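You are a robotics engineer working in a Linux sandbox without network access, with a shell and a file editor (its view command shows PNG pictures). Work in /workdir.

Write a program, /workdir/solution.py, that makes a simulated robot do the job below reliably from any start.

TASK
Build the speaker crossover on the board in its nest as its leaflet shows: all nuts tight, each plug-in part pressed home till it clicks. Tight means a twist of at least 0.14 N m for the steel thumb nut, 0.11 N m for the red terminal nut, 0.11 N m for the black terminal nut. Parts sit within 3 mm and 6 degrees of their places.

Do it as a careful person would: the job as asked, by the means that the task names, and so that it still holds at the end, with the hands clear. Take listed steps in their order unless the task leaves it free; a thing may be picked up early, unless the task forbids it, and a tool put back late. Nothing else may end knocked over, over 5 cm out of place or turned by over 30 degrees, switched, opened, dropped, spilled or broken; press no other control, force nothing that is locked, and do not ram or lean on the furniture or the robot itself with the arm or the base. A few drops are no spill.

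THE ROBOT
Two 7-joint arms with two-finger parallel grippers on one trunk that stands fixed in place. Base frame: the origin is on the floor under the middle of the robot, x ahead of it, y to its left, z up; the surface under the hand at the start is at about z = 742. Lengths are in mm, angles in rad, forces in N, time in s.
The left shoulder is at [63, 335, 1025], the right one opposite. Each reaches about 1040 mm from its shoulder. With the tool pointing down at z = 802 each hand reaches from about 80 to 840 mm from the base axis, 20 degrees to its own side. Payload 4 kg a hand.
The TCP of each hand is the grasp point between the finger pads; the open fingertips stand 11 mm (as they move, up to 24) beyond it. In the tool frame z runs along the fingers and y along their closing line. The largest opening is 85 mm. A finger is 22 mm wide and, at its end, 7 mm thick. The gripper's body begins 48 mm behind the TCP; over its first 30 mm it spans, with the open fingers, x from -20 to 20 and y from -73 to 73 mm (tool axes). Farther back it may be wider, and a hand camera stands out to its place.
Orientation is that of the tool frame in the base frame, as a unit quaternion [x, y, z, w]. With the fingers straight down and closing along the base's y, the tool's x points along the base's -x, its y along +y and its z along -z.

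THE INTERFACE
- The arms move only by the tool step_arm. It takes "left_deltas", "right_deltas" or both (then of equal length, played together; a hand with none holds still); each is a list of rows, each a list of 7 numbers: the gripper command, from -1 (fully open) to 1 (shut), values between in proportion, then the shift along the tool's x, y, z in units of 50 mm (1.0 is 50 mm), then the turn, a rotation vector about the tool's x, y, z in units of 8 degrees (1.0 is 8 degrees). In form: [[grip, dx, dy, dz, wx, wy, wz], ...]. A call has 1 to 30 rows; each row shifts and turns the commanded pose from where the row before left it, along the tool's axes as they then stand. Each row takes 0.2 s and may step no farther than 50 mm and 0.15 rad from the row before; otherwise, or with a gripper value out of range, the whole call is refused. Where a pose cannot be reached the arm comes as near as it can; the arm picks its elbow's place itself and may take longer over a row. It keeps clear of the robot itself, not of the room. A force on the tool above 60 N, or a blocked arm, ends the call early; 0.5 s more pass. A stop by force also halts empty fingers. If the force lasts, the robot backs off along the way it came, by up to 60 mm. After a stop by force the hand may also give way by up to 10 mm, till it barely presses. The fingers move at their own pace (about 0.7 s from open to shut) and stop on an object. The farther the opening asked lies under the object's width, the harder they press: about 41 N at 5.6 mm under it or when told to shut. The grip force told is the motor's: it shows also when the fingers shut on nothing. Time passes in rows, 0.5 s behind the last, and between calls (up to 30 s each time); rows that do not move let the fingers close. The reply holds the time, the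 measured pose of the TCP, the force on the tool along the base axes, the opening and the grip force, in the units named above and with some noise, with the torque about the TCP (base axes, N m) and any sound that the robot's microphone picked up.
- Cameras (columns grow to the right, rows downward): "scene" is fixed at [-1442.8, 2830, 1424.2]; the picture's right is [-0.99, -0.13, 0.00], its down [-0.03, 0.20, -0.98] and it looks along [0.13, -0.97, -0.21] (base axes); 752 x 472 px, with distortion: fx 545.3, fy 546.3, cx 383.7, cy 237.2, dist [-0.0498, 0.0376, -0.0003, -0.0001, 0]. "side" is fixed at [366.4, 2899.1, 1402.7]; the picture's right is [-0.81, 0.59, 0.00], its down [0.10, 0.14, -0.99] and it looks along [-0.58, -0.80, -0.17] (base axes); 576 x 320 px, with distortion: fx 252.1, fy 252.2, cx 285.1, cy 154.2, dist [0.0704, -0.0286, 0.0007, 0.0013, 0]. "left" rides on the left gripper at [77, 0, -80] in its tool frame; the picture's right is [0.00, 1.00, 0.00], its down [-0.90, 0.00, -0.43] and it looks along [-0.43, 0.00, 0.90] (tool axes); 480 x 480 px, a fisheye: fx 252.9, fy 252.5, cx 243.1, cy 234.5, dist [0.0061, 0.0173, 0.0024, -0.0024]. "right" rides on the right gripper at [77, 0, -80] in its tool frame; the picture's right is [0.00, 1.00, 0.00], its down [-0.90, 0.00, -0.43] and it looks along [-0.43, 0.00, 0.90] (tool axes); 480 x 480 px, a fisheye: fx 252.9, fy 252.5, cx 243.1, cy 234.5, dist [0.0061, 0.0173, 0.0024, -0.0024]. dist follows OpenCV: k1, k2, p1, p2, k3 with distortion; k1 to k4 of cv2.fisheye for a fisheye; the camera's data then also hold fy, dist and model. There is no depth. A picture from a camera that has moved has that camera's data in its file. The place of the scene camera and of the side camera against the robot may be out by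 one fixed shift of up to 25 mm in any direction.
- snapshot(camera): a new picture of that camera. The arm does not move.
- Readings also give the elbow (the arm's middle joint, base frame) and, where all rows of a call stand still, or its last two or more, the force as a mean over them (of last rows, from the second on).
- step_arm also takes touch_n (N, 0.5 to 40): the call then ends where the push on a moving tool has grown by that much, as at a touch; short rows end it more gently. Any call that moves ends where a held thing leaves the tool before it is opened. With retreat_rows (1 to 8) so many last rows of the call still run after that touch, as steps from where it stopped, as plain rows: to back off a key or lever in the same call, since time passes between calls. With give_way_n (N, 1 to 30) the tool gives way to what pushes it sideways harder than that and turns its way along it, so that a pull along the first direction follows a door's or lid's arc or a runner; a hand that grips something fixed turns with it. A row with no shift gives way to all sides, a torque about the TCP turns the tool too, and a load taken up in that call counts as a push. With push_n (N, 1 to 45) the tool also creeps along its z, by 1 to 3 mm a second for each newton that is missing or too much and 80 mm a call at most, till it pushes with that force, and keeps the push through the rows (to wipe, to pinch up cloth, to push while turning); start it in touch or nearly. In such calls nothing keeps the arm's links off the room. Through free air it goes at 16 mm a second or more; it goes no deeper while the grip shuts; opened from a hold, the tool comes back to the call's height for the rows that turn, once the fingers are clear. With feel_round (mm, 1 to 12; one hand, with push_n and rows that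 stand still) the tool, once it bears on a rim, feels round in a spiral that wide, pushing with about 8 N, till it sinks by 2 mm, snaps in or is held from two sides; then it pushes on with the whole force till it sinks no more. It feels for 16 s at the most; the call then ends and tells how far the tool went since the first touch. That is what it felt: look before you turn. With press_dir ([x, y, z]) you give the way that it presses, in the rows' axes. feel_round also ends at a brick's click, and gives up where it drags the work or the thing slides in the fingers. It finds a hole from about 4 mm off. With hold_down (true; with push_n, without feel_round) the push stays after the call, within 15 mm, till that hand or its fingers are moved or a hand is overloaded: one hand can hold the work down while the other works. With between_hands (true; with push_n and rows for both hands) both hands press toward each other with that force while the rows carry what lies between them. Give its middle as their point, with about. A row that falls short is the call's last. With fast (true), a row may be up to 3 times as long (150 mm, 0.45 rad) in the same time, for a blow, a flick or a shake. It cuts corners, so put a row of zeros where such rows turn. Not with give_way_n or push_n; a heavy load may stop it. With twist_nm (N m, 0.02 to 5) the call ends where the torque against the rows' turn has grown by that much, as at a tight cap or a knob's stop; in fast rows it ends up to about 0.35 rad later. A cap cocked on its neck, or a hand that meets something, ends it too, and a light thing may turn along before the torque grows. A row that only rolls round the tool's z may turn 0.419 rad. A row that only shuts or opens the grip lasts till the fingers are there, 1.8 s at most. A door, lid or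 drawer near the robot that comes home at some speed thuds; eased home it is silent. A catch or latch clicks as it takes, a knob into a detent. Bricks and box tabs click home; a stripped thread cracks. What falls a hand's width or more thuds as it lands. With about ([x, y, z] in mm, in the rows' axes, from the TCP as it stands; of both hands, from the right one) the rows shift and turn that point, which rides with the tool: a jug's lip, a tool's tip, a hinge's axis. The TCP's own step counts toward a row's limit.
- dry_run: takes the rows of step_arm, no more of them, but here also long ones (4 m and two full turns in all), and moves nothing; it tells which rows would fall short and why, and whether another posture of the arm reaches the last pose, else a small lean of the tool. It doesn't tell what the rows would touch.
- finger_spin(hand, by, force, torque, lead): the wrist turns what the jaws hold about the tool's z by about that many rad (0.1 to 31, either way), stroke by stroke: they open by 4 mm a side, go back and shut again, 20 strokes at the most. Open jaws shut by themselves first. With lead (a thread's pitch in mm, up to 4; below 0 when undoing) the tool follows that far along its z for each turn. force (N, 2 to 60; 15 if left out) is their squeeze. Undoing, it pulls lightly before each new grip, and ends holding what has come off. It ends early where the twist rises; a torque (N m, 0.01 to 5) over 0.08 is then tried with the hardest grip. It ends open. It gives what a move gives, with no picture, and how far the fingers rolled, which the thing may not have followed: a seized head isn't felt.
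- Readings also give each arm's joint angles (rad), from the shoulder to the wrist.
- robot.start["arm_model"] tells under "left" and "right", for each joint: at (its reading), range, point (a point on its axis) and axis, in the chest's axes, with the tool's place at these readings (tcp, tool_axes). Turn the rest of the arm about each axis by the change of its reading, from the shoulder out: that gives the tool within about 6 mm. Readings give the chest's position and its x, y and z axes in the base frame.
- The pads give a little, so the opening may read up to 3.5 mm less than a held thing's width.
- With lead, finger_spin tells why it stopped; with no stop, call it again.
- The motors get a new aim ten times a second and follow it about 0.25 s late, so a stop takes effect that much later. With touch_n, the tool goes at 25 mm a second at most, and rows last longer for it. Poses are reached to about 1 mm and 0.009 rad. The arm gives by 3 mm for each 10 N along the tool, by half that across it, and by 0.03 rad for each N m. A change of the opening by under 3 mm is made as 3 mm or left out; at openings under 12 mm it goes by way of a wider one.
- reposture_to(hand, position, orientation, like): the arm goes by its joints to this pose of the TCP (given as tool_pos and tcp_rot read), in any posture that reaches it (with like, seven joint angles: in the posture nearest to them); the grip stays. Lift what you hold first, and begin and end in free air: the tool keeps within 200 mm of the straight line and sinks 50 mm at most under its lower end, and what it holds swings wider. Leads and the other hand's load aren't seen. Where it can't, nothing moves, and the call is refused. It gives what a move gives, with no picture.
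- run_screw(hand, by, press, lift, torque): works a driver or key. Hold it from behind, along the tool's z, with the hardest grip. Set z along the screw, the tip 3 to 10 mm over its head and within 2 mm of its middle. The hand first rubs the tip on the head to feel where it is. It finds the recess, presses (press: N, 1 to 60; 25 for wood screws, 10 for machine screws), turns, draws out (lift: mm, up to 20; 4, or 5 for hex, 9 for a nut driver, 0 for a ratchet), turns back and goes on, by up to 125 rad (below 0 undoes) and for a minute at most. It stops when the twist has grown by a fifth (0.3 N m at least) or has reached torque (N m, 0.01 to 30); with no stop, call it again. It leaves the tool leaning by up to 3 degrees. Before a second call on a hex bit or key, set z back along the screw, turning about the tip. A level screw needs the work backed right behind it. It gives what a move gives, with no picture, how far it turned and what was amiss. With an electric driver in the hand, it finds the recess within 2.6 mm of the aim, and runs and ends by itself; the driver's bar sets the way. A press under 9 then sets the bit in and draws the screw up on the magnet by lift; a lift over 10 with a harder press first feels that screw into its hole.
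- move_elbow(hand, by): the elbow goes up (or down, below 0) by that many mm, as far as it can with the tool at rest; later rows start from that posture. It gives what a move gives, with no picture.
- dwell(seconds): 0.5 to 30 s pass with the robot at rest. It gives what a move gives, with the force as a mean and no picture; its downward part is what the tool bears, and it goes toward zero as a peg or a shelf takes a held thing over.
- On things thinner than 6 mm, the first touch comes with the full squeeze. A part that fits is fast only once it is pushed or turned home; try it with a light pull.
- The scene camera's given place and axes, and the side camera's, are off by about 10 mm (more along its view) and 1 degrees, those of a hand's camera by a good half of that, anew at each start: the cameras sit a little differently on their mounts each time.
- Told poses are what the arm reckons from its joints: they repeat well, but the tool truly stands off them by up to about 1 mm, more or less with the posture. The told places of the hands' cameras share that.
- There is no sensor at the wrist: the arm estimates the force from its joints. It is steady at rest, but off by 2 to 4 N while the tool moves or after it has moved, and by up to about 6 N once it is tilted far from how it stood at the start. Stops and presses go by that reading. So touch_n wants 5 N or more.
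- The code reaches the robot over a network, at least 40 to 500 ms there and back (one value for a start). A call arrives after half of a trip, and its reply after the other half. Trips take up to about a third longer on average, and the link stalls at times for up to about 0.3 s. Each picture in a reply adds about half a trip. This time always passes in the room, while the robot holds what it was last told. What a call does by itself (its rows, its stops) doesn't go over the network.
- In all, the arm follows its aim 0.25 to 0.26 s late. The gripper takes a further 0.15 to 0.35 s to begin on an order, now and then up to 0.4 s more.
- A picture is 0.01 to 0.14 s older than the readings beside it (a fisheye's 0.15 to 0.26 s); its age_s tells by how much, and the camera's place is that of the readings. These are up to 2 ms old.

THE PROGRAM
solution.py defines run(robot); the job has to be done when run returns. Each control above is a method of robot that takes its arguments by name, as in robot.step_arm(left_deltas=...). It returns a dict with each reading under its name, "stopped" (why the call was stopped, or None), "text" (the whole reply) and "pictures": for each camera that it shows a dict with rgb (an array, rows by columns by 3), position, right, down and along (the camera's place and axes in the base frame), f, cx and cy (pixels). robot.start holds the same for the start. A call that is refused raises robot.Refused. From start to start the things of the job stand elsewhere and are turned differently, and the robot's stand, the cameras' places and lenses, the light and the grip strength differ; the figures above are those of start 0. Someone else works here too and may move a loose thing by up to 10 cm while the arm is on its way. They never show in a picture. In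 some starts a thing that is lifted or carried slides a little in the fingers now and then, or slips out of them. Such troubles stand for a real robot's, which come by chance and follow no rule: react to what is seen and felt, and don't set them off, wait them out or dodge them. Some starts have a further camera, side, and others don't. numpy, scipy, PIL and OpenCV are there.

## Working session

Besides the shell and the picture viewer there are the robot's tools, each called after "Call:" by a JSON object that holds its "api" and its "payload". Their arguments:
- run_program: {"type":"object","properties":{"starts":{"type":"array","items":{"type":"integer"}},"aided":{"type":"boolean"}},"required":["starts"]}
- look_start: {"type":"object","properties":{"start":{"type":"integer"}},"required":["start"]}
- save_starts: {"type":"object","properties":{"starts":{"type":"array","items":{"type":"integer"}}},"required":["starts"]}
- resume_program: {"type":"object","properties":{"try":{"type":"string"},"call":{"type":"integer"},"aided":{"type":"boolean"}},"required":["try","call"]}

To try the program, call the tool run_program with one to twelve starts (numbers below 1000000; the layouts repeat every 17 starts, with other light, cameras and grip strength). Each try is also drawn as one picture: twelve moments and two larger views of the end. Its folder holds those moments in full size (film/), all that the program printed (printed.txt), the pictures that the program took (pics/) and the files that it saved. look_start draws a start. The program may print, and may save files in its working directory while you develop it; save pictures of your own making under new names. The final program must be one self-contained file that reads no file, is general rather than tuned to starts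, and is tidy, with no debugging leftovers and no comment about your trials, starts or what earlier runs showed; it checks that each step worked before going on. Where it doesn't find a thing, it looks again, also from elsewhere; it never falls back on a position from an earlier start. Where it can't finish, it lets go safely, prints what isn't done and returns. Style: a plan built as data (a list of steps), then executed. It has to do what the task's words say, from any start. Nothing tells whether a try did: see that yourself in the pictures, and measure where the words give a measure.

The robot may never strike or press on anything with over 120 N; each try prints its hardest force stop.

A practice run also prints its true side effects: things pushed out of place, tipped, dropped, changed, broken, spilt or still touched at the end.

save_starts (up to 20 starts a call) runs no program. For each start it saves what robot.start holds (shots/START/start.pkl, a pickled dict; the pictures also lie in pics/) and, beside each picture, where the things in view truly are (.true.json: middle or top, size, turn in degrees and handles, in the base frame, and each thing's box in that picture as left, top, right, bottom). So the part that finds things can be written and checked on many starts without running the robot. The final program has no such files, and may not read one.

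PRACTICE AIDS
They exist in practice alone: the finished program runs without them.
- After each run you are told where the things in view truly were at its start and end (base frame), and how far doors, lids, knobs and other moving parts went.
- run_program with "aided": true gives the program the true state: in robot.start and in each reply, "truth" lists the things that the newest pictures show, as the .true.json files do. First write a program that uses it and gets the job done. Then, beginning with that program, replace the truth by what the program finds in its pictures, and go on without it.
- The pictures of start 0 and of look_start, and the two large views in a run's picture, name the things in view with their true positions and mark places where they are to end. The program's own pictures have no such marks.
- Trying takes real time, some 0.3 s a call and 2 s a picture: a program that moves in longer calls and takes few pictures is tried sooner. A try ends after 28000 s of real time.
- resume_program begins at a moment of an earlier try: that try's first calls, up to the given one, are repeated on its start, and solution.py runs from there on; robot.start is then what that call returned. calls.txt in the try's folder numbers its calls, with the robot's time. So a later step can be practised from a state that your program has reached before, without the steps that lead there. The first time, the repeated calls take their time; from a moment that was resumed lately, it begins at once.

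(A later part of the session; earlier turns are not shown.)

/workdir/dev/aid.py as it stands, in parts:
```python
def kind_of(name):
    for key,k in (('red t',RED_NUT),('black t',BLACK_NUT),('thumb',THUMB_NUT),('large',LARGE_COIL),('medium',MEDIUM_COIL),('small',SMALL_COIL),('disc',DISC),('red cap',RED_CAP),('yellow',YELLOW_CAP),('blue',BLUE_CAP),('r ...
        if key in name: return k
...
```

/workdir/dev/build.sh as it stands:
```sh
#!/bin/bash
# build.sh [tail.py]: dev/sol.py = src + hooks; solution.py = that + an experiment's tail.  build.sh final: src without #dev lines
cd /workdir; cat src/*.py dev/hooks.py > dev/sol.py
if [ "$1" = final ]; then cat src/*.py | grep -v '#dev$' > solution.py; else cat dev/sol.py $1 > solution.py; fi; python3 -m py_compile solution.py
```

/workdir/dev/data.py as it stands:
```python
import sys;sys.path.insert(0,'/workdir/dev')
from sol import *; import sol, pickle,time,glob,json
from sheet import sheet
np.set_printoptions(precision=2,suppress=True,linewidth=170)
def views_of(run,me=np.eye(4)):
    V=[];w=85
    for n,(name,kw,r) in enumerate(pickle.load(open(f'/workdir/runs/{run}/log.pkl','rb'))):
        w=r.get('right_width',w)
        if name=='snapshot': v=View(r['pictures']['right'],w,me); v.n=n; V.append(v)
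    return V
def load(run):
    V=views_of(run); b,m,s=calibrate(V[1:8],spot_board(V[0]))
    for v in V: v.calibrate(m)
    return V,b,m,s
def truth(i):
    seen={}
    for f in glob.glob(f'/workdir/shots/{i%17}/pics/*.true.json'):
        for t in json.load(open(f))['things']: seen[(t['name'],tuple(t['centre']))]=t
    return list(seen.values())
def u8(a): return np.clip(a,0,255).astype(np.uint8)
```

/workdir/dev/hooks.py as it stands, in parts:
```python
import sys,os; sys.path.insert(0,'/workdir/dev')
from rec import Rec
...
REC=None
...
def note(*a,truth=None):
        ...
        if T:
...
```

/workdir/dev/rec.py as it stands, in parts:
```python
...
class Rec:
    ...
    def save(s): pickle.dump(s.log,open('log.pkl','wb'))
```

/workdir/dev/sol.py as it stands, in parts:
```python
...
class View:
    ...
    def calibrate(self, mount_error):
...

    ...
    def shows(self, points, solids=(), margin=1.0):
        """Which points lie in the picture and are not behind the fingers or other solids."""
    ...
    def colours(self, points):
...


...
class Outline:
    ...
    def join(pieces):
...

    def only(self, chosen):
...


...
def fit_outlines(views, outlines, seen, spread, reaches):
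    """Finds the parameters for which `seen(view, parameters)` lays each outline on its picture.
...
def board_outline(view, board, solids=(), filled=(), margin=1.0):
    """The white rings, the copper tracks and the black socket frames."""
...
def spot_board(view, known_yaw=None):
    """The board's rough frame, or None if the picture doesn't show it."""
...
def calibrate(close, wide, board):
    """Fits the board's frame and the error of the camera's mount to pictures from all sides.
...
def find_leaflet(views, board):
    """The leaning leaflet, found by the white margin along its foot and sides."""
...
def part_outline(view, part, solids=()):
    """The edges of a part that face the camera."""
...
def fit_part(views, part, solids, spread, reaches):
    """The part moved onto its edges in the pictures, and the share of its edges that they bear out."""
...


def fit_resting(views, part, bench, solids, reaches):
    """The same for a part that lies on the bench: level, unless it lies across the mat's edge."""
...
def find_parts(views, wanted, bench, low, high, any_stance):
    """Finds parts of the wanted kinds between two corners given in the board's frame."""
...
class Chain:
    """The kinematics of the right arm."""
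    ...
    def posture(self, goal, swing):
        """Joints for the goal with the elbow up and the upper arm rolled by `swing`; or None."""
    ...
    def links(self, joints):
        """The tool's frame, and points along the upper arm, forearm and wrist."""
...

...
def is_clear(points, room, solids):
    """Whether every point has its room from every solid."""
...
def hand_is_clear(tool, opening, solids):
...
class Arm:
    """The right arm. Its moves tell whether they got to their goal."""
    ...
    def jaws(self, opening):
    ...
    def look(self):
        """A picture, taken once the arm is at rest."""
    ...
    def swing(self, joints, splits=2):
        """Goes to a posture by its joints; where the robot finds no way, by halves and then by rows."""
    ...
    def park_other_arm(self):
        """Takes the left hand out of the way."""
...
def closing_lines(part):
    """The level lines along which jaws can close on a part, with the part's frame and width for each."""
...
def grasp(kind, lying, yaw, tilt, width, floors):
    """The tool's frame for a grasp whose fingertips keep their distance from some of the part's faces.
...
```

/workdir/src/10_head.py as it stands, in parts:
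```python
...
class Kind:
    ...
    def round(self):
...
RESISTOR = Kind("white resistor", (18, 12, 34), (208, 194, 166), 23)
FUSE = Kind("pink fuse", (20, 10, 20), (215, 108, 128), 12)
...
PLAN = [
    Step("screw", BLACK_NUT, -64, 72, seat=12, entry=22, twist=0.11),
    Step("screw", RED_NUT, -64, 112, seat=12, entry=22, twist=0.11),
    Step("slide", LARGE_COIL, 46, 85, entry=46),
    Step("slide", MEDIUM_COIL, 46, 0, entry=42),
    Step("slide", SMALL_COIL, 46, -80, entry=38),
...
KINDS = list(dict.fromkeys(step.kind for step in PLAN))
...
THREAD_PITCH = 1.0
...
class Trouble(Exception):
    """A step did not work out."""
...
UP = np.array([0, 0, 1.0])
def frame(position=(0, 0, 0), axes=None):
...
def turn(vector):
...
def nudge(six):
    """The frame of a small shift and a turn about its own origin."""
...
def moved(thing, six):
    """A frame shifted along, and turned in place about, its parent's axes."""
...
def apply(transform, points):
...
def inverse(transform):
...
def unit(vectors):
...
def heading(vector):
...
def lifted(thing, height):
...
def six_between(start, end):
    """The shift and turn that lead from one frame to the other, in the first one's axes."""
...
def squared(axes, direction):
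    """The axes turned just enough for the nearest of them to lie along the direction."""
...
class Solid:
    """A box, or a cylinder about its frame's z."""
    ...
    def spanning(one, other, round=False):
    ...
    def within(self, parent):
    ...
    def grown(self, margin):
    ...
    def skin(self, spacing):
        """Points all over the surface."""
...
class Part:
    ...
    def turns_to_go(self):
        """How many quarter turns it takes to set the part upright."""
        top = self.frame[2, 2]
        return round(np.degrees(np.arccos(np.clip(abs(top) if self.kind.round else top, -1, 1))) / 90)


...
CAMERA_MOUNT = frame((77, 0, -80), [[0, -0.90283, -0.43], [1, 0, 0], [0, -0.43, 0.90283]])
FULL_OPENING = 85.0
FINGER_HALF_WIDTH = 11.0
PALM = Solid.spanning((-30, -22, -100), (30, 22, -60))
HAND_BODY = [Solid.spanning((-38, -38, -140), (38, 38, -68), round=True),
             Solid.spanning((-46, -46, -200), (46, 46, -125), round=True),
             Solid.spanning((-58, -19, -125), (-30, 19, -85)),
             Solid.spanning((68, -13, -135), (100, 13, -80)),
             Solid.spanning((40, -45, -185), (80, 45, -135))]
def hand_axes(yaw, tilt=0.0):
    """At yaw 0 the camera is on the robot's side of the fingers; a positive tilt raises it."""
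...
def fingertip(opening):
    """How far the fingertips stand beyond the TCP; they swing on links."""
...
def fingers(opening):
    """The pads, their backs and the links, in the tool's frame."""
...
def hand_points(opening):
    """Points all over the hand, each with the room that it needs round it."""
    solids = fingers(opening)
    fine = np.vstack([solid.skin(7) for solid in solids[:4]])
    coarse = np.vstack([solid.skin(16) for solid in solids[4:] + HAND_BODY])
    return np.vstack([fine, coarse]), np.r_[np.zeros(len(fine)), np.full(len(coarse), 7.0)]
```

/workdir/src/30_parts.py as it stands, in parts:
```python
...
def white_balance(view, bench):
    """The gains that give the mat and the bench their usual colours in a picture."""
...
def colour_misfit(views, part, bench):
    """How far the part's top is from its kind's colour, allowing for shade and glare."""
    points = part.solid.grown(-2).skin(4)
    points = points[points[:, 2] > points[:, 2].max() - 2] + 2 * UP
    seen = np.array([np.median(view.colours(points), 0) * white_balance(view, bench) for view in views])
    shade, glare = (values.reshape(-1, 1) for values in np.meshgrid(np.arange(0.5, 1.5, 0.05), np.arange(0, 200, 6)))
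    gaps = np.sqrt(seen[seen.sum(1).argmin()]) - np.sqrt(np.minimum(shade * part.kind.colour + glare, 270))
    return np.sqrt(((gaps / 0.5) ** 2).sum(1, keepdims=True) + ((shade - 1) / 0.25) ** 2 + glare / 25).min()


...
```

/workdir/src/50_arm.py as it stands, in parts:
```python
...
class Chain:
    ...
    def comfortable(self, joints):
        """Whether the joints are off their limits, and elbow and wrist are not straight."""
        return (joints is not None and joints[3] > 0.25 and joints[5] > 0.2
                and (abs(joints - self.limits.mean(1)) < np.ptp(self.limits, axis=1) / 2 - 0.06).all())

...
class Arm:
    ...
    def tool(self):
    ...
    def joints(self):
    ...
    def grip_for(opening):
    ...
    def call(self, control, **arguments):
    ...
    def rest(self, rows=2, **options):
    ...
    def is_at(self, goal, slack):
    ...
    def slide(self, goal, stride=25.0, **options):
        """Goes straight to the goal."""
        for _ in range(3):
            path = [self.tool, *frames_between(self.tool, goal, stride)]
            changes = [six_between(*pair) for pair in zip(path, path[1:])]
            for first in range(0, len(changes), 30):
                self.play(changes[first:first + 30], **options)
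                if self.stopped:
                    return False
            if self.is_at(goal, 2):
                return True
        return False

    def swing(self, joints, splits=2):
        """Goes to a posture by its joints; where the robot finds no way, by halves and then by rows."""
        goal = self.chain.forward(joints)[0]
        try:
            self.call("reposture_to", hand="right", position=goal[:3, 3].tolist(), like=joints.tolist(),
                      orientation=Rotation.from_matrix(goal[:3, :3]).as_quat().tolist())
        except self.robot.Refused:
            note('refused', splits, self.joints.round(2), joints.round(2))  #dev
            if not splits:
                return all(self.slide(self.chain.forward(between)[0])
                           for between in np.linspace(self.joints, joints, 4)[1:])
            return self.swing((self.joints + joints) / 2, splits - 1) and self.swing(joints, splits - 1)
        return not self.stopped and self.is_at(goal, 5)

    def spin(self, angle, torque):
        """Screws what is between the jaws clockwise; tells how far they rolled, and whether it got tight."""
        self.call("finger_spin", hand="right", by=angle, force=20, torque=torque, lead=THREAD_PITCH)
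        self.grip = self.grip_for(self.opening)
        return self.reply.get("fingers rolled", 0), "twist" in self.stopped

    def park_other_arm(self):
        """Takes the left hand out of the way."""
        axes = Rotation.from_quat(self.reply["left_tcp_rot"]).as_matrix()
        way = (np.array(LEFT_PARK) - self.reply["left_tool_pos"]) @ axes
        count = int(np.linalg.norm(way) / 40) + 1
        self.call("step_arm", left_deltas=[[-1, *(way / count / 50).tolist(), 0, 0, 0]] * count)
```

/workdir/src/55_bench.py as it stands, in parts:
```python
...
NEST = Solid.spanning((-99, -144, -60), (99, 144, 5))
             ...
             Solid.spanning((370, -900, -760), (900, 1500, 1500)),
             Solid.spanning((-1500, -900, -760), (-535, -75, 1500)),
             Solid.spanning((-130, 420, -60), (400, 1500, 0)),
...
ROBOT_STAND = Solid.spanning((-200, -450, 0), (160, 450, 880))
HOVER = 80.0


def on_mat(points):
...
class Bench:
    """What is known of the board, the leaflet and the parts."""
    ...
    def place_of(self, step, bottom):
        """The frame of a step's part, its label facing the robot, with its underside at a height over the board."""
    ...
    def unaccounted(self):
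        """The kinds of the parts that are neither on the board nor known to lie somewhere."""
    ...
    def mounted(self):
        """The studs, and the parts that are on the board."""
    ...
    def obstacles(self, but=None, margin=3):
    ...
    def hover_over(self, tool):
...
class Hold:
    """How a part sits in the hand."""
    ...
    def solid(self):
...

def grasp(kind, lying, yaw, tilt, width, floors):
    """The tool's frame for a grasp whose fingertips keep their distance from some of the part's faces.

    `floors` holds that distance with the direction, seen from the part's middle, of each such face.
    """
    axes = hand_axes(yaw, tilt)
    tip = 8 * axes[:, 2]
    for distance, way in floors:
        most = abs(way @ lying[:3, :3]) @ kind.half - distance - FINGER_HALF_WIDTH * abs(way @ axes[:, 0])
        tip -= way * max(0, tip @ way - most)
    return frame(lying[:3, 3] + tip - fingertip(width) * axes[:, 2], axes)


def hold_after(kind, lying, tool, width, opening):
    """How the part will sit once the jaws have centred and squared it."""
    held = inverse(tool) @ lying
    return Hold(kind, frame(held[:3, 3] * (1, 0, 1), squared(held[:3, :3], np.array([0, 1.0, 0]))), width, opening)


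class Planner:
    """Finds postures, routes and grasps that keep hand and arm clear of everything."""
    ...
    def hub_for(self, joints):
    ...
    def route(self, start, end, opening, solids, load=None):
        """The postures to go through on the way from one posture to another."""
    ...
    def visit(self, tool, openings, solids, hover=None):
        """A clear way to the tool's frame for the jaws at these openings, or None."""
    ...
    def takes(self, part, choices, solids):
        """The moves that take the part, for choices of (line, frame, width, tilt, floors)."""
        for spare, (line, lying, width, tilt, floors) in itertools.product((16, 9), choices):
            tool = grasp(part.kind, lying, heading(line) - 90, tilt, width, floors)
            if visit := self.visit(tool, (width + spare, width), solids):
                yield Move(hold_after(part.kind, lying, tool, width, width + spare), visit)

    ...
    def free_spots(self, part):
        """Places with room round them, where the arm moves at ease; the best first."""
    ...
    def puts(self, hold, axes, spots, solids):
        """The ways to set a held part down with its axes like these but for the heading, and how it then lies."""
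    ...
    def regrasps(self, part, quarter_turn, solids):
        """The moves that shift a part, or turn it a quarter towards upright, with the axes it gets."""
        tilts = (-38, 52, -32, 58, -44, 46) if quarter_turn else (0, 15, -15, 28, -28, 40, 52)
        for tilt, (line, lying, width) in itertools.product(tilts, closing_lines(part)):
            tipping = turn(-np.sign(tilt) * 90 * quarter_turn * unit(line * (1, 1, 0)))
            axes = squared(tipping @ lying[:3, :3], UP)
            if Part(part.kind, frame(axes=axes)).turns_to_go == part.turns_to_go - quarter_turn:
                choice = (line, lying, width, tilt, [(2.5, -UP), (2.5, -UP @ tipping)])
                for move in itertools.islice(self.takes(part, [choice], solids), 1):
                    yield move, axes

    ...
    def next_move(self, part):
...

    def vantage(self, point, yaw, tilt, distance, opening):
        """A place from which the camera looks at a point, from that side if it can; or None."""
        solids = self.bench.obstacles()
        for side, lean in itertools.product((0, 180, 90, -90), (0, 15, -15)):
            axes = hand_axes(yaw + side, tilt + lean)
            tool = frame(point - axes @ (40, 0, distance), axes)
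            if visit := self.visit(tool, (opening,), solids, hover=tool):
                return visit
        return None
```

View /workdir/tmp/a.png

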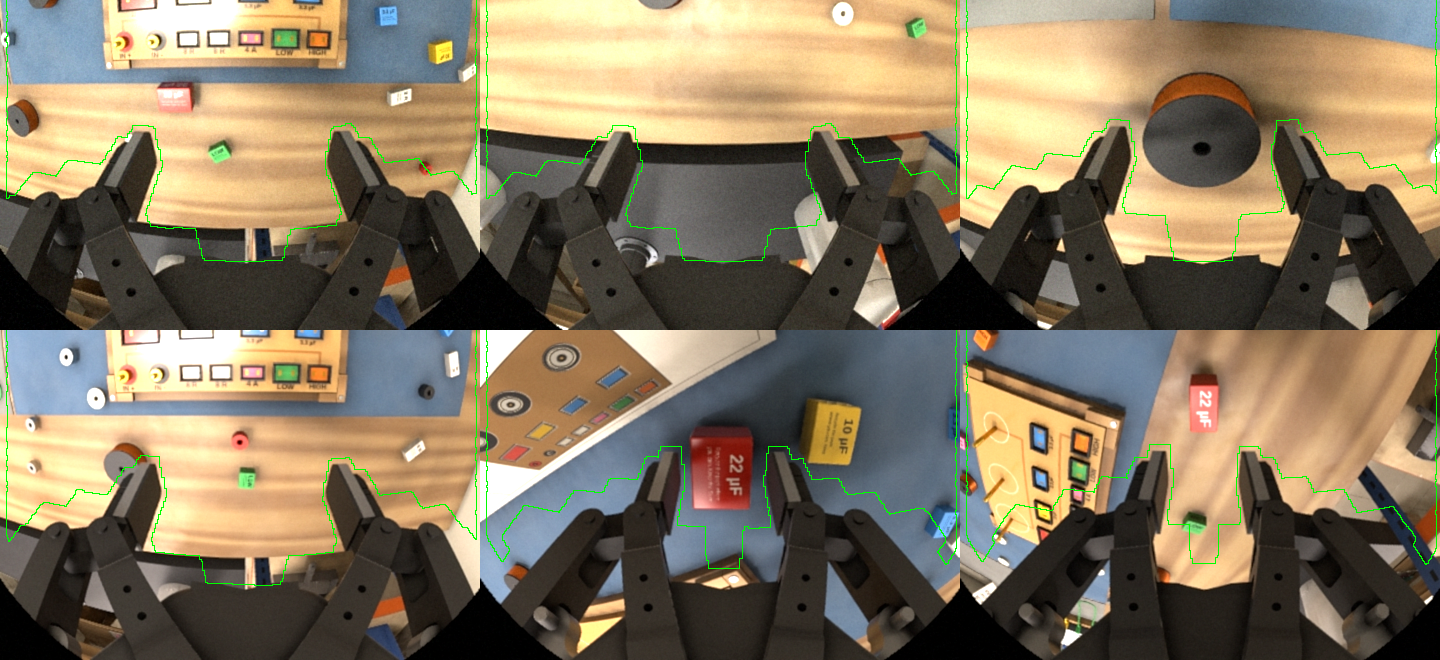

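```bash
cd /workdir && python3 - <<'E'
p='src/10_head.py'; s=open(p).read()
s=s.replace("PALM = Solid.spanning((-30, -22, -100), (30, 22, -60))","PALM = Solid.spanning((-30, -25, -100), (30, 25, -57))")
s=s.replace("""        top = self.frame[2, 2]
        return round(np.degrees(np.arccos(np.clip(abs(top) if self.kind.round else top, -1, 1))) / 90)""",
"""        top = abs(self.frame[2, 2]) if self.kind.round and not self.kind.foot else self.frame[2, 2]
        return round(np.degrees(np.arccos(np.clip(top, -1, 1))) / 90)""")
open(p,'w').write(s)
p='src/30_parts.py'; s=open(p).read()
s=s.replace("""    seen = np.array([np.median(view.colours(points), 0) * white_balance(view, bench) for view in views])
""","""    seen = np.array([np.median(view.colours(points)[shows], 0) * white_balance(view, bench)
                     for view in views if (shows := view.shows(points)).mean() > 0.5])
    if not len(seen):
        return np.inf
""")
open(p,'w').write(s)
p='src/50_arm.py'; s=open(p).read()
s=s.replace("joints[3] > 0.25 and joints[5] > 0.2\n","joints[3] > 0.25 and joints[5] > 0.4\n")
s=s.replace("""            if self.is_at(goal, 2):
                return True
        return False
""","""            if self.is_at(goal, 2):
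                return True
            if np.linalg.norm(self.reply["right_contact_force"]) > 10:
                break
        return False

    def height_over(self, goal):
        return self.tool[2, 3] - goal[2, 3]

    def lower(self, goal):
        \"\"\"Goes gently down to the goal and a little past it, until something is met; tells the height over it.\"\"\"
        if self.height_over(goal) > 7:
            self.slide(lifted(goal, 4), 3, touch_n=8)
        for _ in range(2):
            self.slide(lifted(goal, -3), 1, touch_n=6)
            if self.height_over(goal) < 2.5:
                break
        return self.height_over(goal)

    def press(self, forces, **options):
        \"\"\"Pushes along the fingers, harder each time, until something clicks; then eases off.\"\"\"
        self.sounds.clear()
        for force in forces:
            self.rest(6, push_n=force, **options)
            if self.sounds:
                break
        self.rest(6, push_n=2)
        return bool(self.sounds)
""")
s=s.replace('''        """Screws what is between the jaws clockwise; tells how far they rolled, and whether it got tight."""
        self.call("finger_spin", hand="right", by=angle, force=20, torque=torque, lead=THREAD_PITCH)
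        self.grip = self.grip_for(self.opening)
        return self.reply.get("fingers rolled", 0), "twist" in self.stopped
''','''        """Screws what is between the jaws clockwise; tells whether the twist rose to the torque."""
        self.call("finger_spin", hand="right", by=angle, force=20, torque=torque, lead=THREAD_PITCH)
        self.grip = self.grip_for(self.opening)
        return "rose to the torque" in self.stopped
''')
open(p,'w').write(s)
p='src/55_bench.py'; s=open(p).read()
s=s.replace("Solid.spanning((-1500, -900, -760), (-535, -75, 1500)),","Solid.spanning((-1500, -900, -760), (-505, -60, 1500)),")
open(p,'w').write(s)
E
cat > tmp/plan_all.py <<'E'
import sys;sys.path.insert(0,'/workdir/dev')
from data import *
exec(open('dev/aid.py').read())
for k in map(int,sys.argv[1:]):
    st=pickle.load(open(f'shots/{k}/start.pkl','rb')); T=truth(k)
    bt=[t for t in T if 'board' in t['name']]
    print(k,len(T),[(t['name'],t['centre']) for t in T if not kind_of(t['name'])])
E
dev/build.sh dev/x_mech5.py; python3 tmp/plan_all.py 0 1 5 7 12 13 14 15 16; ls tmp; ls shots/0 shots/0/pics
```

```text
0 16 []
1 16 []
5 16 []
7 16 []
12 16 []
13 16 []
14 16 []
15 16 []
16 16 []
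C0.pkl
C6.pkl
D.pkl
G.pkl
a.png
b.png
blk.py
botv.py
cal11.pkl
cal11.py
cases.pkl
find11.py
hold11.py
holdv.py
ikchk.py
mask.py
miss.py
nutc.py
nutv.py
o1
o2
plan_all.py
rimfit.py
t1.py
t2.py
t3.py
t4.py
v.py
shots/0:
pics
start.pkl

shots/0/pics:
000_left.json
000_left.png
000_left.true.json
000_right.json
000_right.png
000_right.true.json
000_scene.json
000_scene.png
000_scene.true.json
000_side.json
000_side.png
000_side.true.json
```

```bash
cd /workdir && python3 - <<'E'
p='src/55_bench.py'; s=open(p).read()
s=s.replace('''    def vantage(self, point''','''    def setting_down(self, hold, axes):
        """A visit that leaves a held part, with its axes like these, at a free spot; or None."""
        spots = self.free_spots(Part(hold.kind, self.bench.board))
        return next((visit for visit, _ in self.puts(hold, axes, spots, self.bench.obstacles())), None)

    def mounting(self, step, hold):
        """A visit that brings a held part home; or None."""
        place, solids = self.bench.place_of(step, step.seat), self.bench.obstacles(margin=0.5)
        yaw = heading(-(place @ inverse(hold.frame))[:, 0])
        for spin in np.array([180, 210, 150, 270, 90]) - yaw if step.kind.round else (0, 180):
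            tool = place @ nudge((0, 0, 0, 0, 0, spin)) @ inverse(hold.frame)
            if visit := self.visit(tool, (hold.width + LETTING_GO,), solids):
                return visit
        return None

    def vantage(self, point''')
s=s.replace("HOVER = 80.0\n","HOVER = 80.0\nLETTING_GO = 9.0\n")
s=s.replace("itertools.product((16, 9), choices)","itertools.product((16, LETTING_GO), choices)")
open(p,'w').write(s)
E
cat > src/70_job.py <<'E'
# ------------------------------------------------------------------ doing the job

# Where the hand goes to look for the board: the TCP in the base frame.
LOOKOUTS = [(560, -450, 980), (480, -300, 1020), (480, -600, 1020), (620, -450, 1050)]
# Pictures to take: the point looked at in the board's frame, and the hand's yaw, tilt and distance.
BOARD_TOUR = [((0, 0), yaw, tilt, 115) for yaw, tilt in
              ((0, -25), (90, 20), (90, -20), (270, 20), (270, -20), (180, 20), (180, -5))]
BENCH_TOUR = [((x, y), 180, 8, 185) for x, ys in ((160, (270, -20, -290)), (-30, (-290, -20, 270)), (-200, (270, -20, -290)))
              for y in ys]
BENCH_CORNERS = np.array([(-375, -463), (400, 420)])
# A part that has found its stud or socket sinks by itself to less than this above its seat.
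CAUGHT = {"slide": 2.5, "screw": 8.0, "plug": 3.5}
TWIST_TO_SPARE = 0.07
ATTEMPTS = 8


class Lost(Trouble):
    """A loose part is not where it was seen."""


class Builder:
    """Carries out the steps of the plan and checks each of them."""

    def __init__(self, robot):
        self.arm = Arm(robot)
        self.bench = None
        self.planner = None
        self.hold = None
        self.clue = None

    # ---- getting about

    def must(self, worked):
        """Gives up the attempt if a move was stopped or the held part is gone."""
        if self.hold and self.arm.opening < self.hold.width - 4:
            kind, self.hold, self.clue = self.hold.kind, None, self.arm.tool[:3, 3]
            raise Trouble(f"the {kind.name} slipped out")
        if not worked:
            raise Trouble(f"the arm did not get there ({self.arm.stopped})")

    def rise(self):
        """Takes the hand straight up to where it is clear of the parts."""
        hover = self.bench.hover_over(self.arm.tool)
        if self.arm.height_over(hover) < -2:
            self.must(self.arm.slide(hover, 15))

    def travel(self, joints):
        load = self.hold and self.hold.solid
        for stop in [*self.planner.route(self.arm.joints, joints, self.arm.opening, self.bench.obstacles(), load), joints]:
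            self.must(self.arm.swing(stop))

    # ---- looking

    def tour(self, stops):
        """Takes a picture at each stop that the hand can get to."""
        self.arm.jaws(FULL_OPENING)
        views = []
        for point, yaw, tilt, distance in stops:
            if visit := self.planner.vantage(apply(self.bench.board, (*point, 0)), yaw, tilt, distance, FULL_OPENING):
                self.travel(visit.joints)
                views.append(self.arm.look())
        return views

    def find_board(self):
        for place in LOOKOUTS:
            self.must(self.arm.slide(frame(place, hand_axes(0, -10)), 40))
            if (board := spot_board(self.arm.look())) is not None:
                return board
        raise Trouble("the board is not to be seen")

    def get_ready(self):
        """Finds the board, the leaflet and the parts."""
        self.arm.park_other_arm()
        self.bench = Bench(self.find_board())
        self.planner = Planner(self.arm.chain, self.bench)
        close, wide = self.tour(BOARD_TOUR), self.tour(BENCH_TOUR)
        self.bench.board, self.arm.mount_error, support = calibrate(close, wide, self.bench.board)
        note('board', self.bench.board[:3, 3], heading(self.bench.board[:, 0]), support)  #dev
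        if support < 0.6:
            raise Trouble("the board is not as the leaflet shows it")
        self.bench.leaflet = find_leaflet(wide, self.bench.board)
        self.bench.loose = find_parts(wide, self.bench.unaccounted(), self.bench, *BENCH_CORNERS, any_stance=False)
        for part in self.bench.loose: note('found', part)  #dev

    def search(self, kind):
        """Looks for a part: round the place where it was last, then all over the bench from two sides."""
        tours = []
        if self.clue is not None:
            middle = apply(inverse(self.bench.board), self.clue)[:2]
            point = np.clip(middle, (-200, -320), (170, 280))
            tours.append(([(point, yaw, 8, 150) for yaw in (180, 90)], np.clip([middle - 170, middle + 170], *BENCH_CORNERS)))
        tours += [([(point, yaw + side, tilt, distance) for point, yaw, tilt, distance in BENCH_TOUR], BENCH_CORNERS)
                  for side in (0, 90)]
        for stops, corners in tours:
            found = find_parts(self.tour(stops), self.bench.unaccounted(), self.bench, *corners, any_stance=True)
            for part in found: note('found', part, truth=part)  #dev
            self.bench.loose += found
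            if any(part.kind is kind for part in found):
                return
        raise Trouble(f"the {kind.name} is not to be found")

    def see_again(self, part, reaches):
        """Updates a loose part's frame from a new picture; False if the picture doesn't show it there."""
        view = self.arm.look()
        others = [other.solid for other in self.bench.loose if other is not part] + [NEST.within(self.bench.board)]
        seen, support = fit_resting([view], part, self.bench, others, reaches)
        note('see', seen, round(support, 2), six_between(part.frame, seen.frame), truth=seen)  #dev
        if support > 0.45:
            part.frame = seen.frame
        return support > 0.45

    def see_board(self, view, step):
        """The shift of the board round a step's place, as this picture shows it."""
        board = self.bench.board
        solids = self.bench.mounted() + ([self.hold.solid.within(view.tool)] if self.hold else [])
        outline = board_outline(view, board, [solid.grown(1) for solid in solids], self.bench.done)
        outline = outline.only(np.hypot(*(outline.points[:, :2] - (step.x, step.y)).T) < 110)
        place = board @ frame((step.x, step.y, 0))

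        def shift(six):
            return place @ nudge(six) @ inverse(place)

        change, support = fit_outlines([view], [outline], lambda view, six: inverse(view.camera) @ shift(six) @ board,
                                       (1, 1, 0.5, 0, 0, 0.3), (4, 2, 2))
        note('local', change, round(support, 2), len(outline.points))  #dev
        return shift(change * (support > 0.5))

    def see_hold(self, view):
        """Checks in a picture that the held part has not slid in the fingers."""
        hold = self.hold
        across = np.cross((0, 1, 0), unit((hold.frame - CAMERA_MOUNT)[:3, 3]))

        def seen(view, change):
            return inverse(view.camera) @ view.tool @ moved(hold.frame, np.r_[change[0] * across + (0, change[1], 0), 0, change[2], 0])

        outline = part_outline(view, Part(hold.kind, view.tool @ hold.frame))
        (slide, aside, pitch), support = fit_outlines([view], [outline], seen, (3, 0.5, 3), (6, 3, 2))
        note('hold', slide, aside, pitch, support, truth=Part(hold.kind, view.tool @ hold.frame))  #dev
        if support < 0.4 or abs(slide) > 1.6 or abs(pitch) > 6:
            raise Trouble(f"the {hold.kind.name} has slid in the fingers")
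        hold.frame[1, 3] = aside

    def see_mounted(self, view, step):
        """The step's part with its height over its seat, if the picture shows it at its place."""
        home = self.see_board(view, step) @ self.bench.place_of(step, step.seat)
        fits = [fit_part([view], Part(step.kind, lifted(home, height)), [NEST.within(self.bench.board)],
                         (0.4, 0.4, 2, 1, 1, 1), (3, 2)) for height in np.arange(0, CAUGHT[step.action] + 1, 3)]
        part, support = max(fits, key=lambda fit: fit[1])
        note('mounted', six_between(home, part.frame), support, truth=part)  #dev
        return part.frame[2, 3] - home[2, 3] if support > 0.45 else None

    # ---- handling loose parts

    def take(self, part, move, sure):
        """Grasps a part and lifts it; False if it is too far from where the move expects it."""
        arm, planned = self.arm, part.frame
        arm.jaws(move.hold.opening)
        self.travel(move.take.joints)

        def grasp_now():
            twist = 0 if part.kind.round and abs(planned[2, 2]) > 0.9 else heading((part.frame @ inverse(planned))[:, 0])
            return frame(part.frame[:3, 3], turn((0, 0, twist))) @ frame(-planned[:3, 3]) @ move.take.tool

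        if not self.see_again(part, (7, 4, 2)) and not sure:
            raise Lost
        if abs(six_between(move.take.tool, grasp_now())).max() > 5:
            return False
        self.must(arm.slide(lifted(grasp_now(), 45), 20))
        if not arm.slide(lifted(grasp_now(), 7), 5, touch_n=12) or not (self.see_again(part, (7, 4, 2)) or sure):
            raise Lost
        arm.slide(grasp_now(), 2, touch_n=8)
        arm.jaws(0)
        if abs(arm.opening - move.hold.width + 0.3) > 1.3:
            arm.jaws(move.hold.opening)
            raise Lost
        self.hold = hold_after(part.kind, part.frame, arm.tool, move.hold.width, move.hold.opening)
        self.bench.loose.remove(part)
        self.rise()
        return True

    def release(self, opening):
        self.must(True)
        self.hold = None
        self.arm.jaws(opening)

    def put(self, visit, lying):
        """Sets the held part down so that it lies like this."""
        tool = frame(lying[:3, 3] - visit.tool[:3, :3] @ self.hold.frame[:3, 3], visit.tool[:3, :3])
        self.travel(visit.joints)
        self.must(self.arm.slide(lifted(tool, 22), 20))
        self.arm.lower(tool)
        part = Part(self.hold.kind, self.arm.tool @ self.hold.frame)
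        self.release(self.hold.opening)
        self.bench.loose.append(part)
        self.see_again(part, (7, 4, 2))
        self.rise()
        return part

    def fetch(self, kind):
        """Gets a part of the kind into the hand, upright; by way of a free spot if need be."""
        part, sure = None, False
        for _ in range(12):
            if not any(one.kind is kind for one in self.bench.loose):
                self.search(kind)
                sure = True
            part = part or next(one for one in self.bench.loose if one.kind is kind)
            if not (move := self.planner.next_move(part)):
                raise Trouble(f"the {kind.name} is out of reach")
            note('move', part, move.hold.width, move.take.joints, move.put and move.put.joints)  #dev
            try:
                if self.take(part, move, sure):
                    if not move.put:
                        return
                    part, sure = self.put(move.put, move.put.tool @ move.hold.frame), False
            except Lost:
                note('lost')  #dev
                self.bench.loose.remove(part)
                self.clue, part = part.frame[:3, 3], None
                self.rise()
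        raise Trouble(f"the {kind.name} could not be taken")

    def free_hand(self):
        """Backs off, and sets down what the hand still holds."""
        self.rise()
        if self.hold:
            axes = squared((self.arm.tool @ self.hold.frame)[:3, :3], UP)
            if not (visit := self.planner.setting_down(self.hold, axes)):
                raise Trouble(f"there is no room to put the {self.hold.kind.name} down")
            self.put(visit, visit.tool @ self.hold.frame)

    # ---- mounting parts

    def set_on(self, step, visit):
        """Brings the held part onto its stud or into the mouth of its socket."""
        arm, place = self.arm, visit.tool @ self.hold.frame
        self.travel(visit.joints)
        for _ in range(2):
            self.must(arm.slide(lifted(visit.tool, step.entry - step.seat + 15), 15))
            view = arm.look()
            self.see_hold(view)
            home = self.see_board(view, step) @ place @ inverse(self.hold.frame)
            home = moved(home, self.offset)  #dev
            for height in (8, 4, 2):
                self.must(arm.slide(lifted(home, step.entry - step.seat + height), 2, touch_n=10))
            note('lined up', six_between(home, arm.tool))  #dev
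            if arm.lower(home) > CAUGHT[step.action]:
                note('MISSED', six_between(home, arm.tool))  #dev
                self.must(True)
                arm.press([10], feel_round=2.5)
            note('set on', six_between(home, arm.tool))  #dev
            self.must(True)
            if arm.height_over(home) < CAUGHT[step.action]:
                return home
        raise Trouble(f"the {step.kind.name} does not go on")

    def slide(self, step, home):
        """Sees a coil or disc down its stud."""
        if not self.hold:
            self.arm.jaws(0)
            self.arm.press([12])
        return True

    def screw(self, step, home):
        """Spins a nut down until, twice running, the twist rises to more than it has to be."""
        arm, tight = self.arm, 0
        height = min(max(arm.height_over(home), 0), CAUGHT["screw"])
        for _ in range(8):
            self.release(step.kind.size[0] + LETTING_GO)
            if arm.tool[2, 3] > 0:
                self.must(arm.slide(frame(lifted(home, height)[:3, 3], squared(arm.tool[:3, :3], UP)), 2, touch_n=10))
            tight = tight + 1 if arm.spin(1 if tight else 16, step.twist + TWIST_TO_SPARE) else 0
            note('spun', six_between(home, arm.tool)[:3], tight)  #dev
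            if tight == 2 or arm.opening < step.kind.size[0]:
                break
            height = max(0, height - arm.reply["fingers rolled"] / (2 * np.pi) * THREAD_PITCH)
        return tight == 2

    def plug(self, step, home):
        """Presses a part home till it clicks: in the grip, or else harder with the shut fingers on its top."""
        arm = self.arm
        if self.hold and arm.press([18, 30]):
            note('clicked', arm.height_over(home))  #dev
            return True
        self.release(step.kind.size[1] + LETTING_GO)
        top = lifted(home, step.kind.grip_depth + fingertip(0) - fingertip(step.kind.size[1]))
        self.must(arm.slide(lifted(top, 12), 8))
        arm.jaws(0)
        arm.lower(top)
        note('on top', arm.height_over(top))  #dev
        clicked = arm.press([35, 45, 45])
        note('pressed', clicked, arm.height_over(top))  #dev
        seated = arm.height_over(top) < 0.8
        self.must(arm.slide(lifted(top, 8), 4))
        return clicked or seated

    def do(self, step):
        """Carries out a step and checks it; after a mishap it takes the step up where it stands."""
        arm, height, reason = self.arm, None, ""
        for _ in range(ATTEMPTS):
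            try:
                self.free_hand()
                if height is None:
                    self.fetch(step.kind)
                    if not (visit := self.planner.mounting(step, self.hold)):
                        raise Trouble(f"there is no room for the hand at the {step.kind.name}'s place")
                    home = self.set_on(step, visit)
                    height = arm.height_over(home)
                else:
                    arm.jaws(step.kind.size[1] + LETTING_GO)
                    self.travel(visit.joints)
                    self.must(arm.slide(lifted(home, max(height, 0)), 4, touch_n=10))
                felt_home = getattr(self, step.action)(step, home)
                self.release(step.kind.size[1] + LETTING_GO)
                self.must(arm.slide(lifted(arm.tool, 32 - arm.height_over(home)), 8))
                height = self.see_mounted(arm.look(), step)
                self.clue = home[:3, 3]
                if felt_home and height is not None and height < 2:
                    self.bench.done.append(step)
                    return
                raise Trouble(f"the {step.kind.name} is not home")
            except Trouble as trouble:
                note('TROUBLE', trouble)  #dev
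                reason = trouble
        raise reason

    def finish(self):
        """Leaves the hand empty and open, well over the bench."""
        if self.planner:
            self.free_hand()
            self.arm.jaws(FULL_OPENING)
            self.travel(self.planner.hub_for(self.arm.joints))

    offset = np.zeros(6)  #dev


def run(robot):
    robot = record(robot)  #dev
    builder, to_do = Builder(robot), list(PLAN)
    try:
        builder.get_ready()
        while to_do:
            note('STEP', len(PLAN) - len(to_do), to_do[0].kind.name)  #dev
            builder.do(to_do[0])
            to_do.pop(0)
    except (Trouble, robot.Refused) as trouble:
        print(f"Stopped: {trouble}")
    for _ in range(3):
        try:
            builder.finish()
            break
        except (Trouble, robot.Refused) as trouble:
            print(f"While letting go: {trouble}")
    print("Not done: " + ", ".join(f"{step.action} {step.kind.name}" for step in to_do) if to_do else "All parts are on.")
    robot.save()  #dev
E
cat >> dev/hooks.py <<'E'
def record(robot):
    global REC
    import atexit
    REC=Rec(robot); return REC
E
cat > dev/x_full.py <<'E'
_run=run
def run(robot):
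    try: _run(robot)
    except Exception:
        import traceback; note(traceback.format_exc()); print('CRASH',traceback.format_exc()[-300:]); REC.save()
E
dev/build.sh dev/x_full.py
cat > tmp/plan_all.py <<'E'
import sys;sys.path.insert(0,'/workdir/dev')
from data import *
import os
D=pickle.load(open('tmp/cal11.pkl','rb'))
for r in map(int,sys.argv[1:]):
    b,m=D[r]; bench=Bench(b); f=f'tmp/found{r}.pkl'
    if not os.path.exists(f):
        V=views_of(f'011_start{r}',m)[8:17]; bench.leaflet=find_leaflet(V,b)
        F=find_parts(V,bench.unaccounted(),bench,*BENCH_CORNERS,any_stance=False)
        st=pickle.load(open(f'/workdir/runs/011_start{r}/log.pkl','rb'))[0][2]
        pickle.dump((st,bench.leaflet,[(p.kind.name,p.frame) for p in F]),open(f,'wb'))
    st,bench.leaflet,F=pickle.load(open(f,'rb')); bench.loose=[Part([k for k in KINDS if k.name==n][0],fr) for n,fr in F]
    pl=Planner(Chain(st),bench); out=[]; t0=time.time(); qs=[]
    for step in PLAN:
        part=next((p for p in bench.loose if p.kind is step.kind),None); n=0
        while part:
            mv=pl.next_move(part); n+=1
            if mv is None: out.append(f'X[{part}]'); bench.loose.remove(part); break
            bench.loose.remove(part); qs.append(mv.take.joints)
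            if not mv.put:
                v=pl.mounting(step,mv.hold); flip=v and not step.kind.round and (v.tool@mv.hold.frame)[1,0]>0
                out.append(str(n)+('!' if v is None else 'f' if flip else '')); break
            qs.append(mv.put.joints); part=Part(part.kind,mv.put.tool@mv.hold.frame); bench.loose.append(part)
            if n>6: out.append('loop'); break
        bench.done.append(step)
    print(r,len(F),' '.join(out),round(time.time()-t0),np.min(qs,0)[[0,5]],flush=True)
E
(python3 tmp/plan_all.py 510 511 512 513 514 515 > tmp/o1 2>&1 &  python3 tmp/plan_all.py 516 517 518 519 520 521 > tmp/o2 2>&1; wait); cat tmp/o1 tmp/o2
```

```text
510 20 1 1 1 1 1 1 1 1 1 1 1 2 3 2 2! 2 2 X[<pink fuse [ 690.5 -855.8  745.3] top=[-0.33 -0.94 -0.  ] x=-19 []>] 2 2 2 [-0.97  0.44]
511 20 1 1 1 1 1 1 1 1 1 1 2 3 2 2 3! 3 2 2 3 3 6 [-1.08  0.63]
512 20 1 2 1 1 2 1 1 1 1 1 1 2 2 2 3! 3 3 2 2 3 5 [-0.99  0.5 ]
513 20 1 1 1 1 1 1 1 1 1 1 1 2 3 2 2! 2 2 3 3 3 4 [-1.07  0.71]
514 20 1 1 1 2 1 1 1 2 2 1 1 2 3 2 3! 2 2 2 3 3 8 [-1.03  0.55]
515 20 1 1 2 1 1 2 1 1 2 1 1 3 3 2 2! 2 2 3 2 2 7 [-1.21  0.66]
516 20 1 1 2 1 2 1 1 1 2 1 1 2 2 2 2! 3 3 3 2 3 7 [-1.03  0.45]
517 20 2 2 1 1 1 2 1 1 1 1 2 2 3 2 2! 3 3 2 2 2 7 [-0.96  0.41]
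518 20 1 1 1 2 1 1 1 1 1 1 1 3 2 3 3! 2 2 3 2 3 4 [-1.05  0.46]
519 20 2 1 1 1 1 1 1 1 2 2 2 3 3 3 2! 2 2 2 2 3 8 [-1.04  0.54]
520 20 2 2 1 1 1 1 1 1 1 1 1 2 2 2 2! 3 3 2 2 2 5 [-1.07  0.47]
521 20 1 1 1 1 1 1 1 1 1 1 1 3 3 2 2! 3 3 2 2 3 4 [-1.05  0.5 ]
```

```bash
cd /workdir && python3 - <<'E'
p='src/10_head.py'; s=open(p).read()
old=s[s.index("    solids = fingers(opening)\n    fine"):]
new='''    solids = fingers(opening)
    groups = [(solids[:4], 7, 0), (solids[4:8], 10, 3), (solids[8:] + HAND_BODY, 16, 7)]
    skins = [(solid.skin(spacing), room) for group, spacing, room in groups for solid in group]
    return np.vstack([skin for skin, _ in skins]), np.concatenate([np.full(len(skin), room) for skin, room in skins])
'''
s=s.replace(old,new); open(p,'w').write(s)
E
dev/build.sh dev/x_full.py; cat > tmp/dbg.py <<'E'
import sys;sys.path.insert(0,'/workdir/dev')
from data import *
D=pickle.load(open('tmp/cal11.pkl','rb')); r=510
b,m=D[r]; bench=Bench(b); st,bench.leaflet,F=pickle.load(open(f'tmp/found{r}.pkl','rb')); bench.loose=[Part([k for k in KINDS if k.name==n][0],fr) for n,fr in F]
pl=Planner(Chain(st),bench); part=[p for p in bench.loose if p.kind is FUSE][0]; print(len(hand_points(30)[0]))
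bench.loose=[p for p in bench.loose if p.kind in (FUSE,RESISTOR)]; print(bench.loose)
solids=bench.obstacles(part)
for tilt in (0,15,-15,28,-28,40,-38,52):
  for line,lying,width in closing_lines(part):
    tool=grasp(part.kind,lying,heading(line)-90,tilt,width,[(2.5,-UP)])
    bad=[i for i,s in enumerate(solids) if not hand_is_clear(tool,width+9,[s])]
    hv=bench.hover_over(tool); J=[pl.chain.posture(hv,s) for s in (0,.45,-.45,.9,-.9)]
    if not bad: print(tilt,round(heading(line)),[None if j is None else (j.round(2)[[0,3,5,6]].tolist(),[i for i,s in enumerate(solids) if not is_clear(pl.chain.links(j)[1],62,[s])]) for j in J],bool(pl.visit(tool,(width+9,width),solids)))
    else: print(tilt,round(heading(line)),bad)
E
python3 tmp/dbg.py
```

```text
1448
[<pink fuse [ 690.5 -855.8  745.3] top=[-0.33 -0.94 -0.  ] x=-19 []>, <white resistor [ 565.  -725.6  748.3] top=[-0.58  0.82 -0.  ] x=-145 []>, <white resistor [ 424.1 -293.1  746.3] top=[-0.21  0.98 -0.  ] x=-168 []>]
0 -19 [3]
0 161 [3]
0 -109 [3]
0 71 [3]
15 -19 [3]
15 161 [3]
15 -109 [3]
15 71 [3]
-15 -19 [3]
-15 161 [3]
-15 -109 [3]
-15 71 [3]
28 -19 [3]
28 161 [3]
28 -109 [3]
28 71 [3]
-28 -19 [None, None, None, None, None] False
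-28 161 [3]
-28 -109 [3]
-28 71 [3]
40 -19 [3]
40 161 [None, None, None, None, None] False
40 -109 [3]
40 71 [3]
-38 -19 [None, None, None, None, None] False
-38 161 [3]
-38 -109 [3]
-38 71 [3]
52 -19 [3]
52 161 [None, None, None, None, None] False
52 -109 [3]
52 71 [3]
```

```bash
cd /workdir && python3 - <<'E'
p='src/55_bench.py'; s=open(p).read()
s=s.replace('''def grasp(kind, lying''','''def diagonals(part):
    """The same from corner to corner, for a box that can't be reached otherwise."""
    sides = [(line, width) for line, _, width in closing_lines(part) if not part.kind.round]
    corners = [one * length + other * width for (one, length), (other, width) in itertools.combinations(sides, 2)
               if abs(one @ other) < 0.5]
    return [(unit(corner), part.frame, np.linalg.norm(corner) - 0.8) for corner in corners]


def grasp(kind, lying''')
s=s.replace('''    return Hold(kind, frame(held[:3, 3] * (1, 0, 1), squared(held[:3, :3], np.array([0, 1.0, 0]))), width, opening)
''','''    axes = squared(held[:3, :3], np.array([0, 1.0, 0])) if abs(held[1, :3]).max() > 0.97 else held[:3, :3]
    return Hold(kind, frame(held[:3, 3] * (1, 0, 1), axes), width, opening)
''')
s=s.replace('''        for tilt, (line, lying, width) in itertools.product(tilts, closing_lines(part)):
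''','''        for tilt, (line, lying, width) in [*itertools.product(tilts, closing_lines(part)),
                                           *itertools.product(tilts, [] if quarter_turn else diagonals(part))]:
''')
open(p,'w').write(s)
E
dev/build.sh dev/x_full.py; (python3 tmp/plan_all.py 510 511 512 513 514 515 > tmp/o1 2>&1 &  python3 tmp/plan_all.py 516 517 518 519 520 521 > tmp/o2 2>&1; wait); cat tmp/o1 tmp/o2
```

```text
510 20 1 1 1 1 1 1 1 1 1 1 1 2 3 2 2 2 2 3 2 2 3 [-1.04  0.44]
511 20 1 1 1 1 1 1 1 1 1 1 2 3 2 2 3 3 2 2 3 3 5 [-1.08  0.63]
512 20 1 2 1 1 2 1 1 1 1 1 1 2 2 2 3 3 3 2 2 3 5 [-0.99  0.5 ]
513 20 1 1 1 1 1 1 1 1 1 1 1 2 3 2 2 2 2 3 3 3 4 [-1.07  0.71]
514 20 1 1 1 2 1 1 1 2 2 1 1 2 3 2 3 2 2 2 3 3 8 [-1.03  0.41]
515 20 1 1 2 1 1 2 1 1 2 1 1 3 3 2 2 2 2 3 2 2 8 [-1.21  0.66]
516 20 1 1 2 1 2 1 1 1 2 1 1 2 2 2 2 3 3 3 2 3 6 [-1.03  0.45]
517 20 2 2 1 1 1 2 1 1 1 1 2 2 3 2 2 3 3 2 2 2 7 [-0.96  0.41]
518 20 1 1 1 2 1 1 1 1 1 1 1 3 2 3 3 2 2 3 2 3 4 [-1.05  0.46]
519 20 2 1 1 1 1 1 1 1 2 2 2 3 3 3 2 2 2 2 2 3 8 [-1.04  0.54]
520 20 2 2 1 1 1 1 1 1 1 1 1 2 2 2 2 3 3 2 2 2 5 [-1.07  0.47]
521 20 1 1 1 1 1 1 1 1 1 1 1 3 3 2 2 3 3 2 2 3 4 [-1.05  0.5 ]
```

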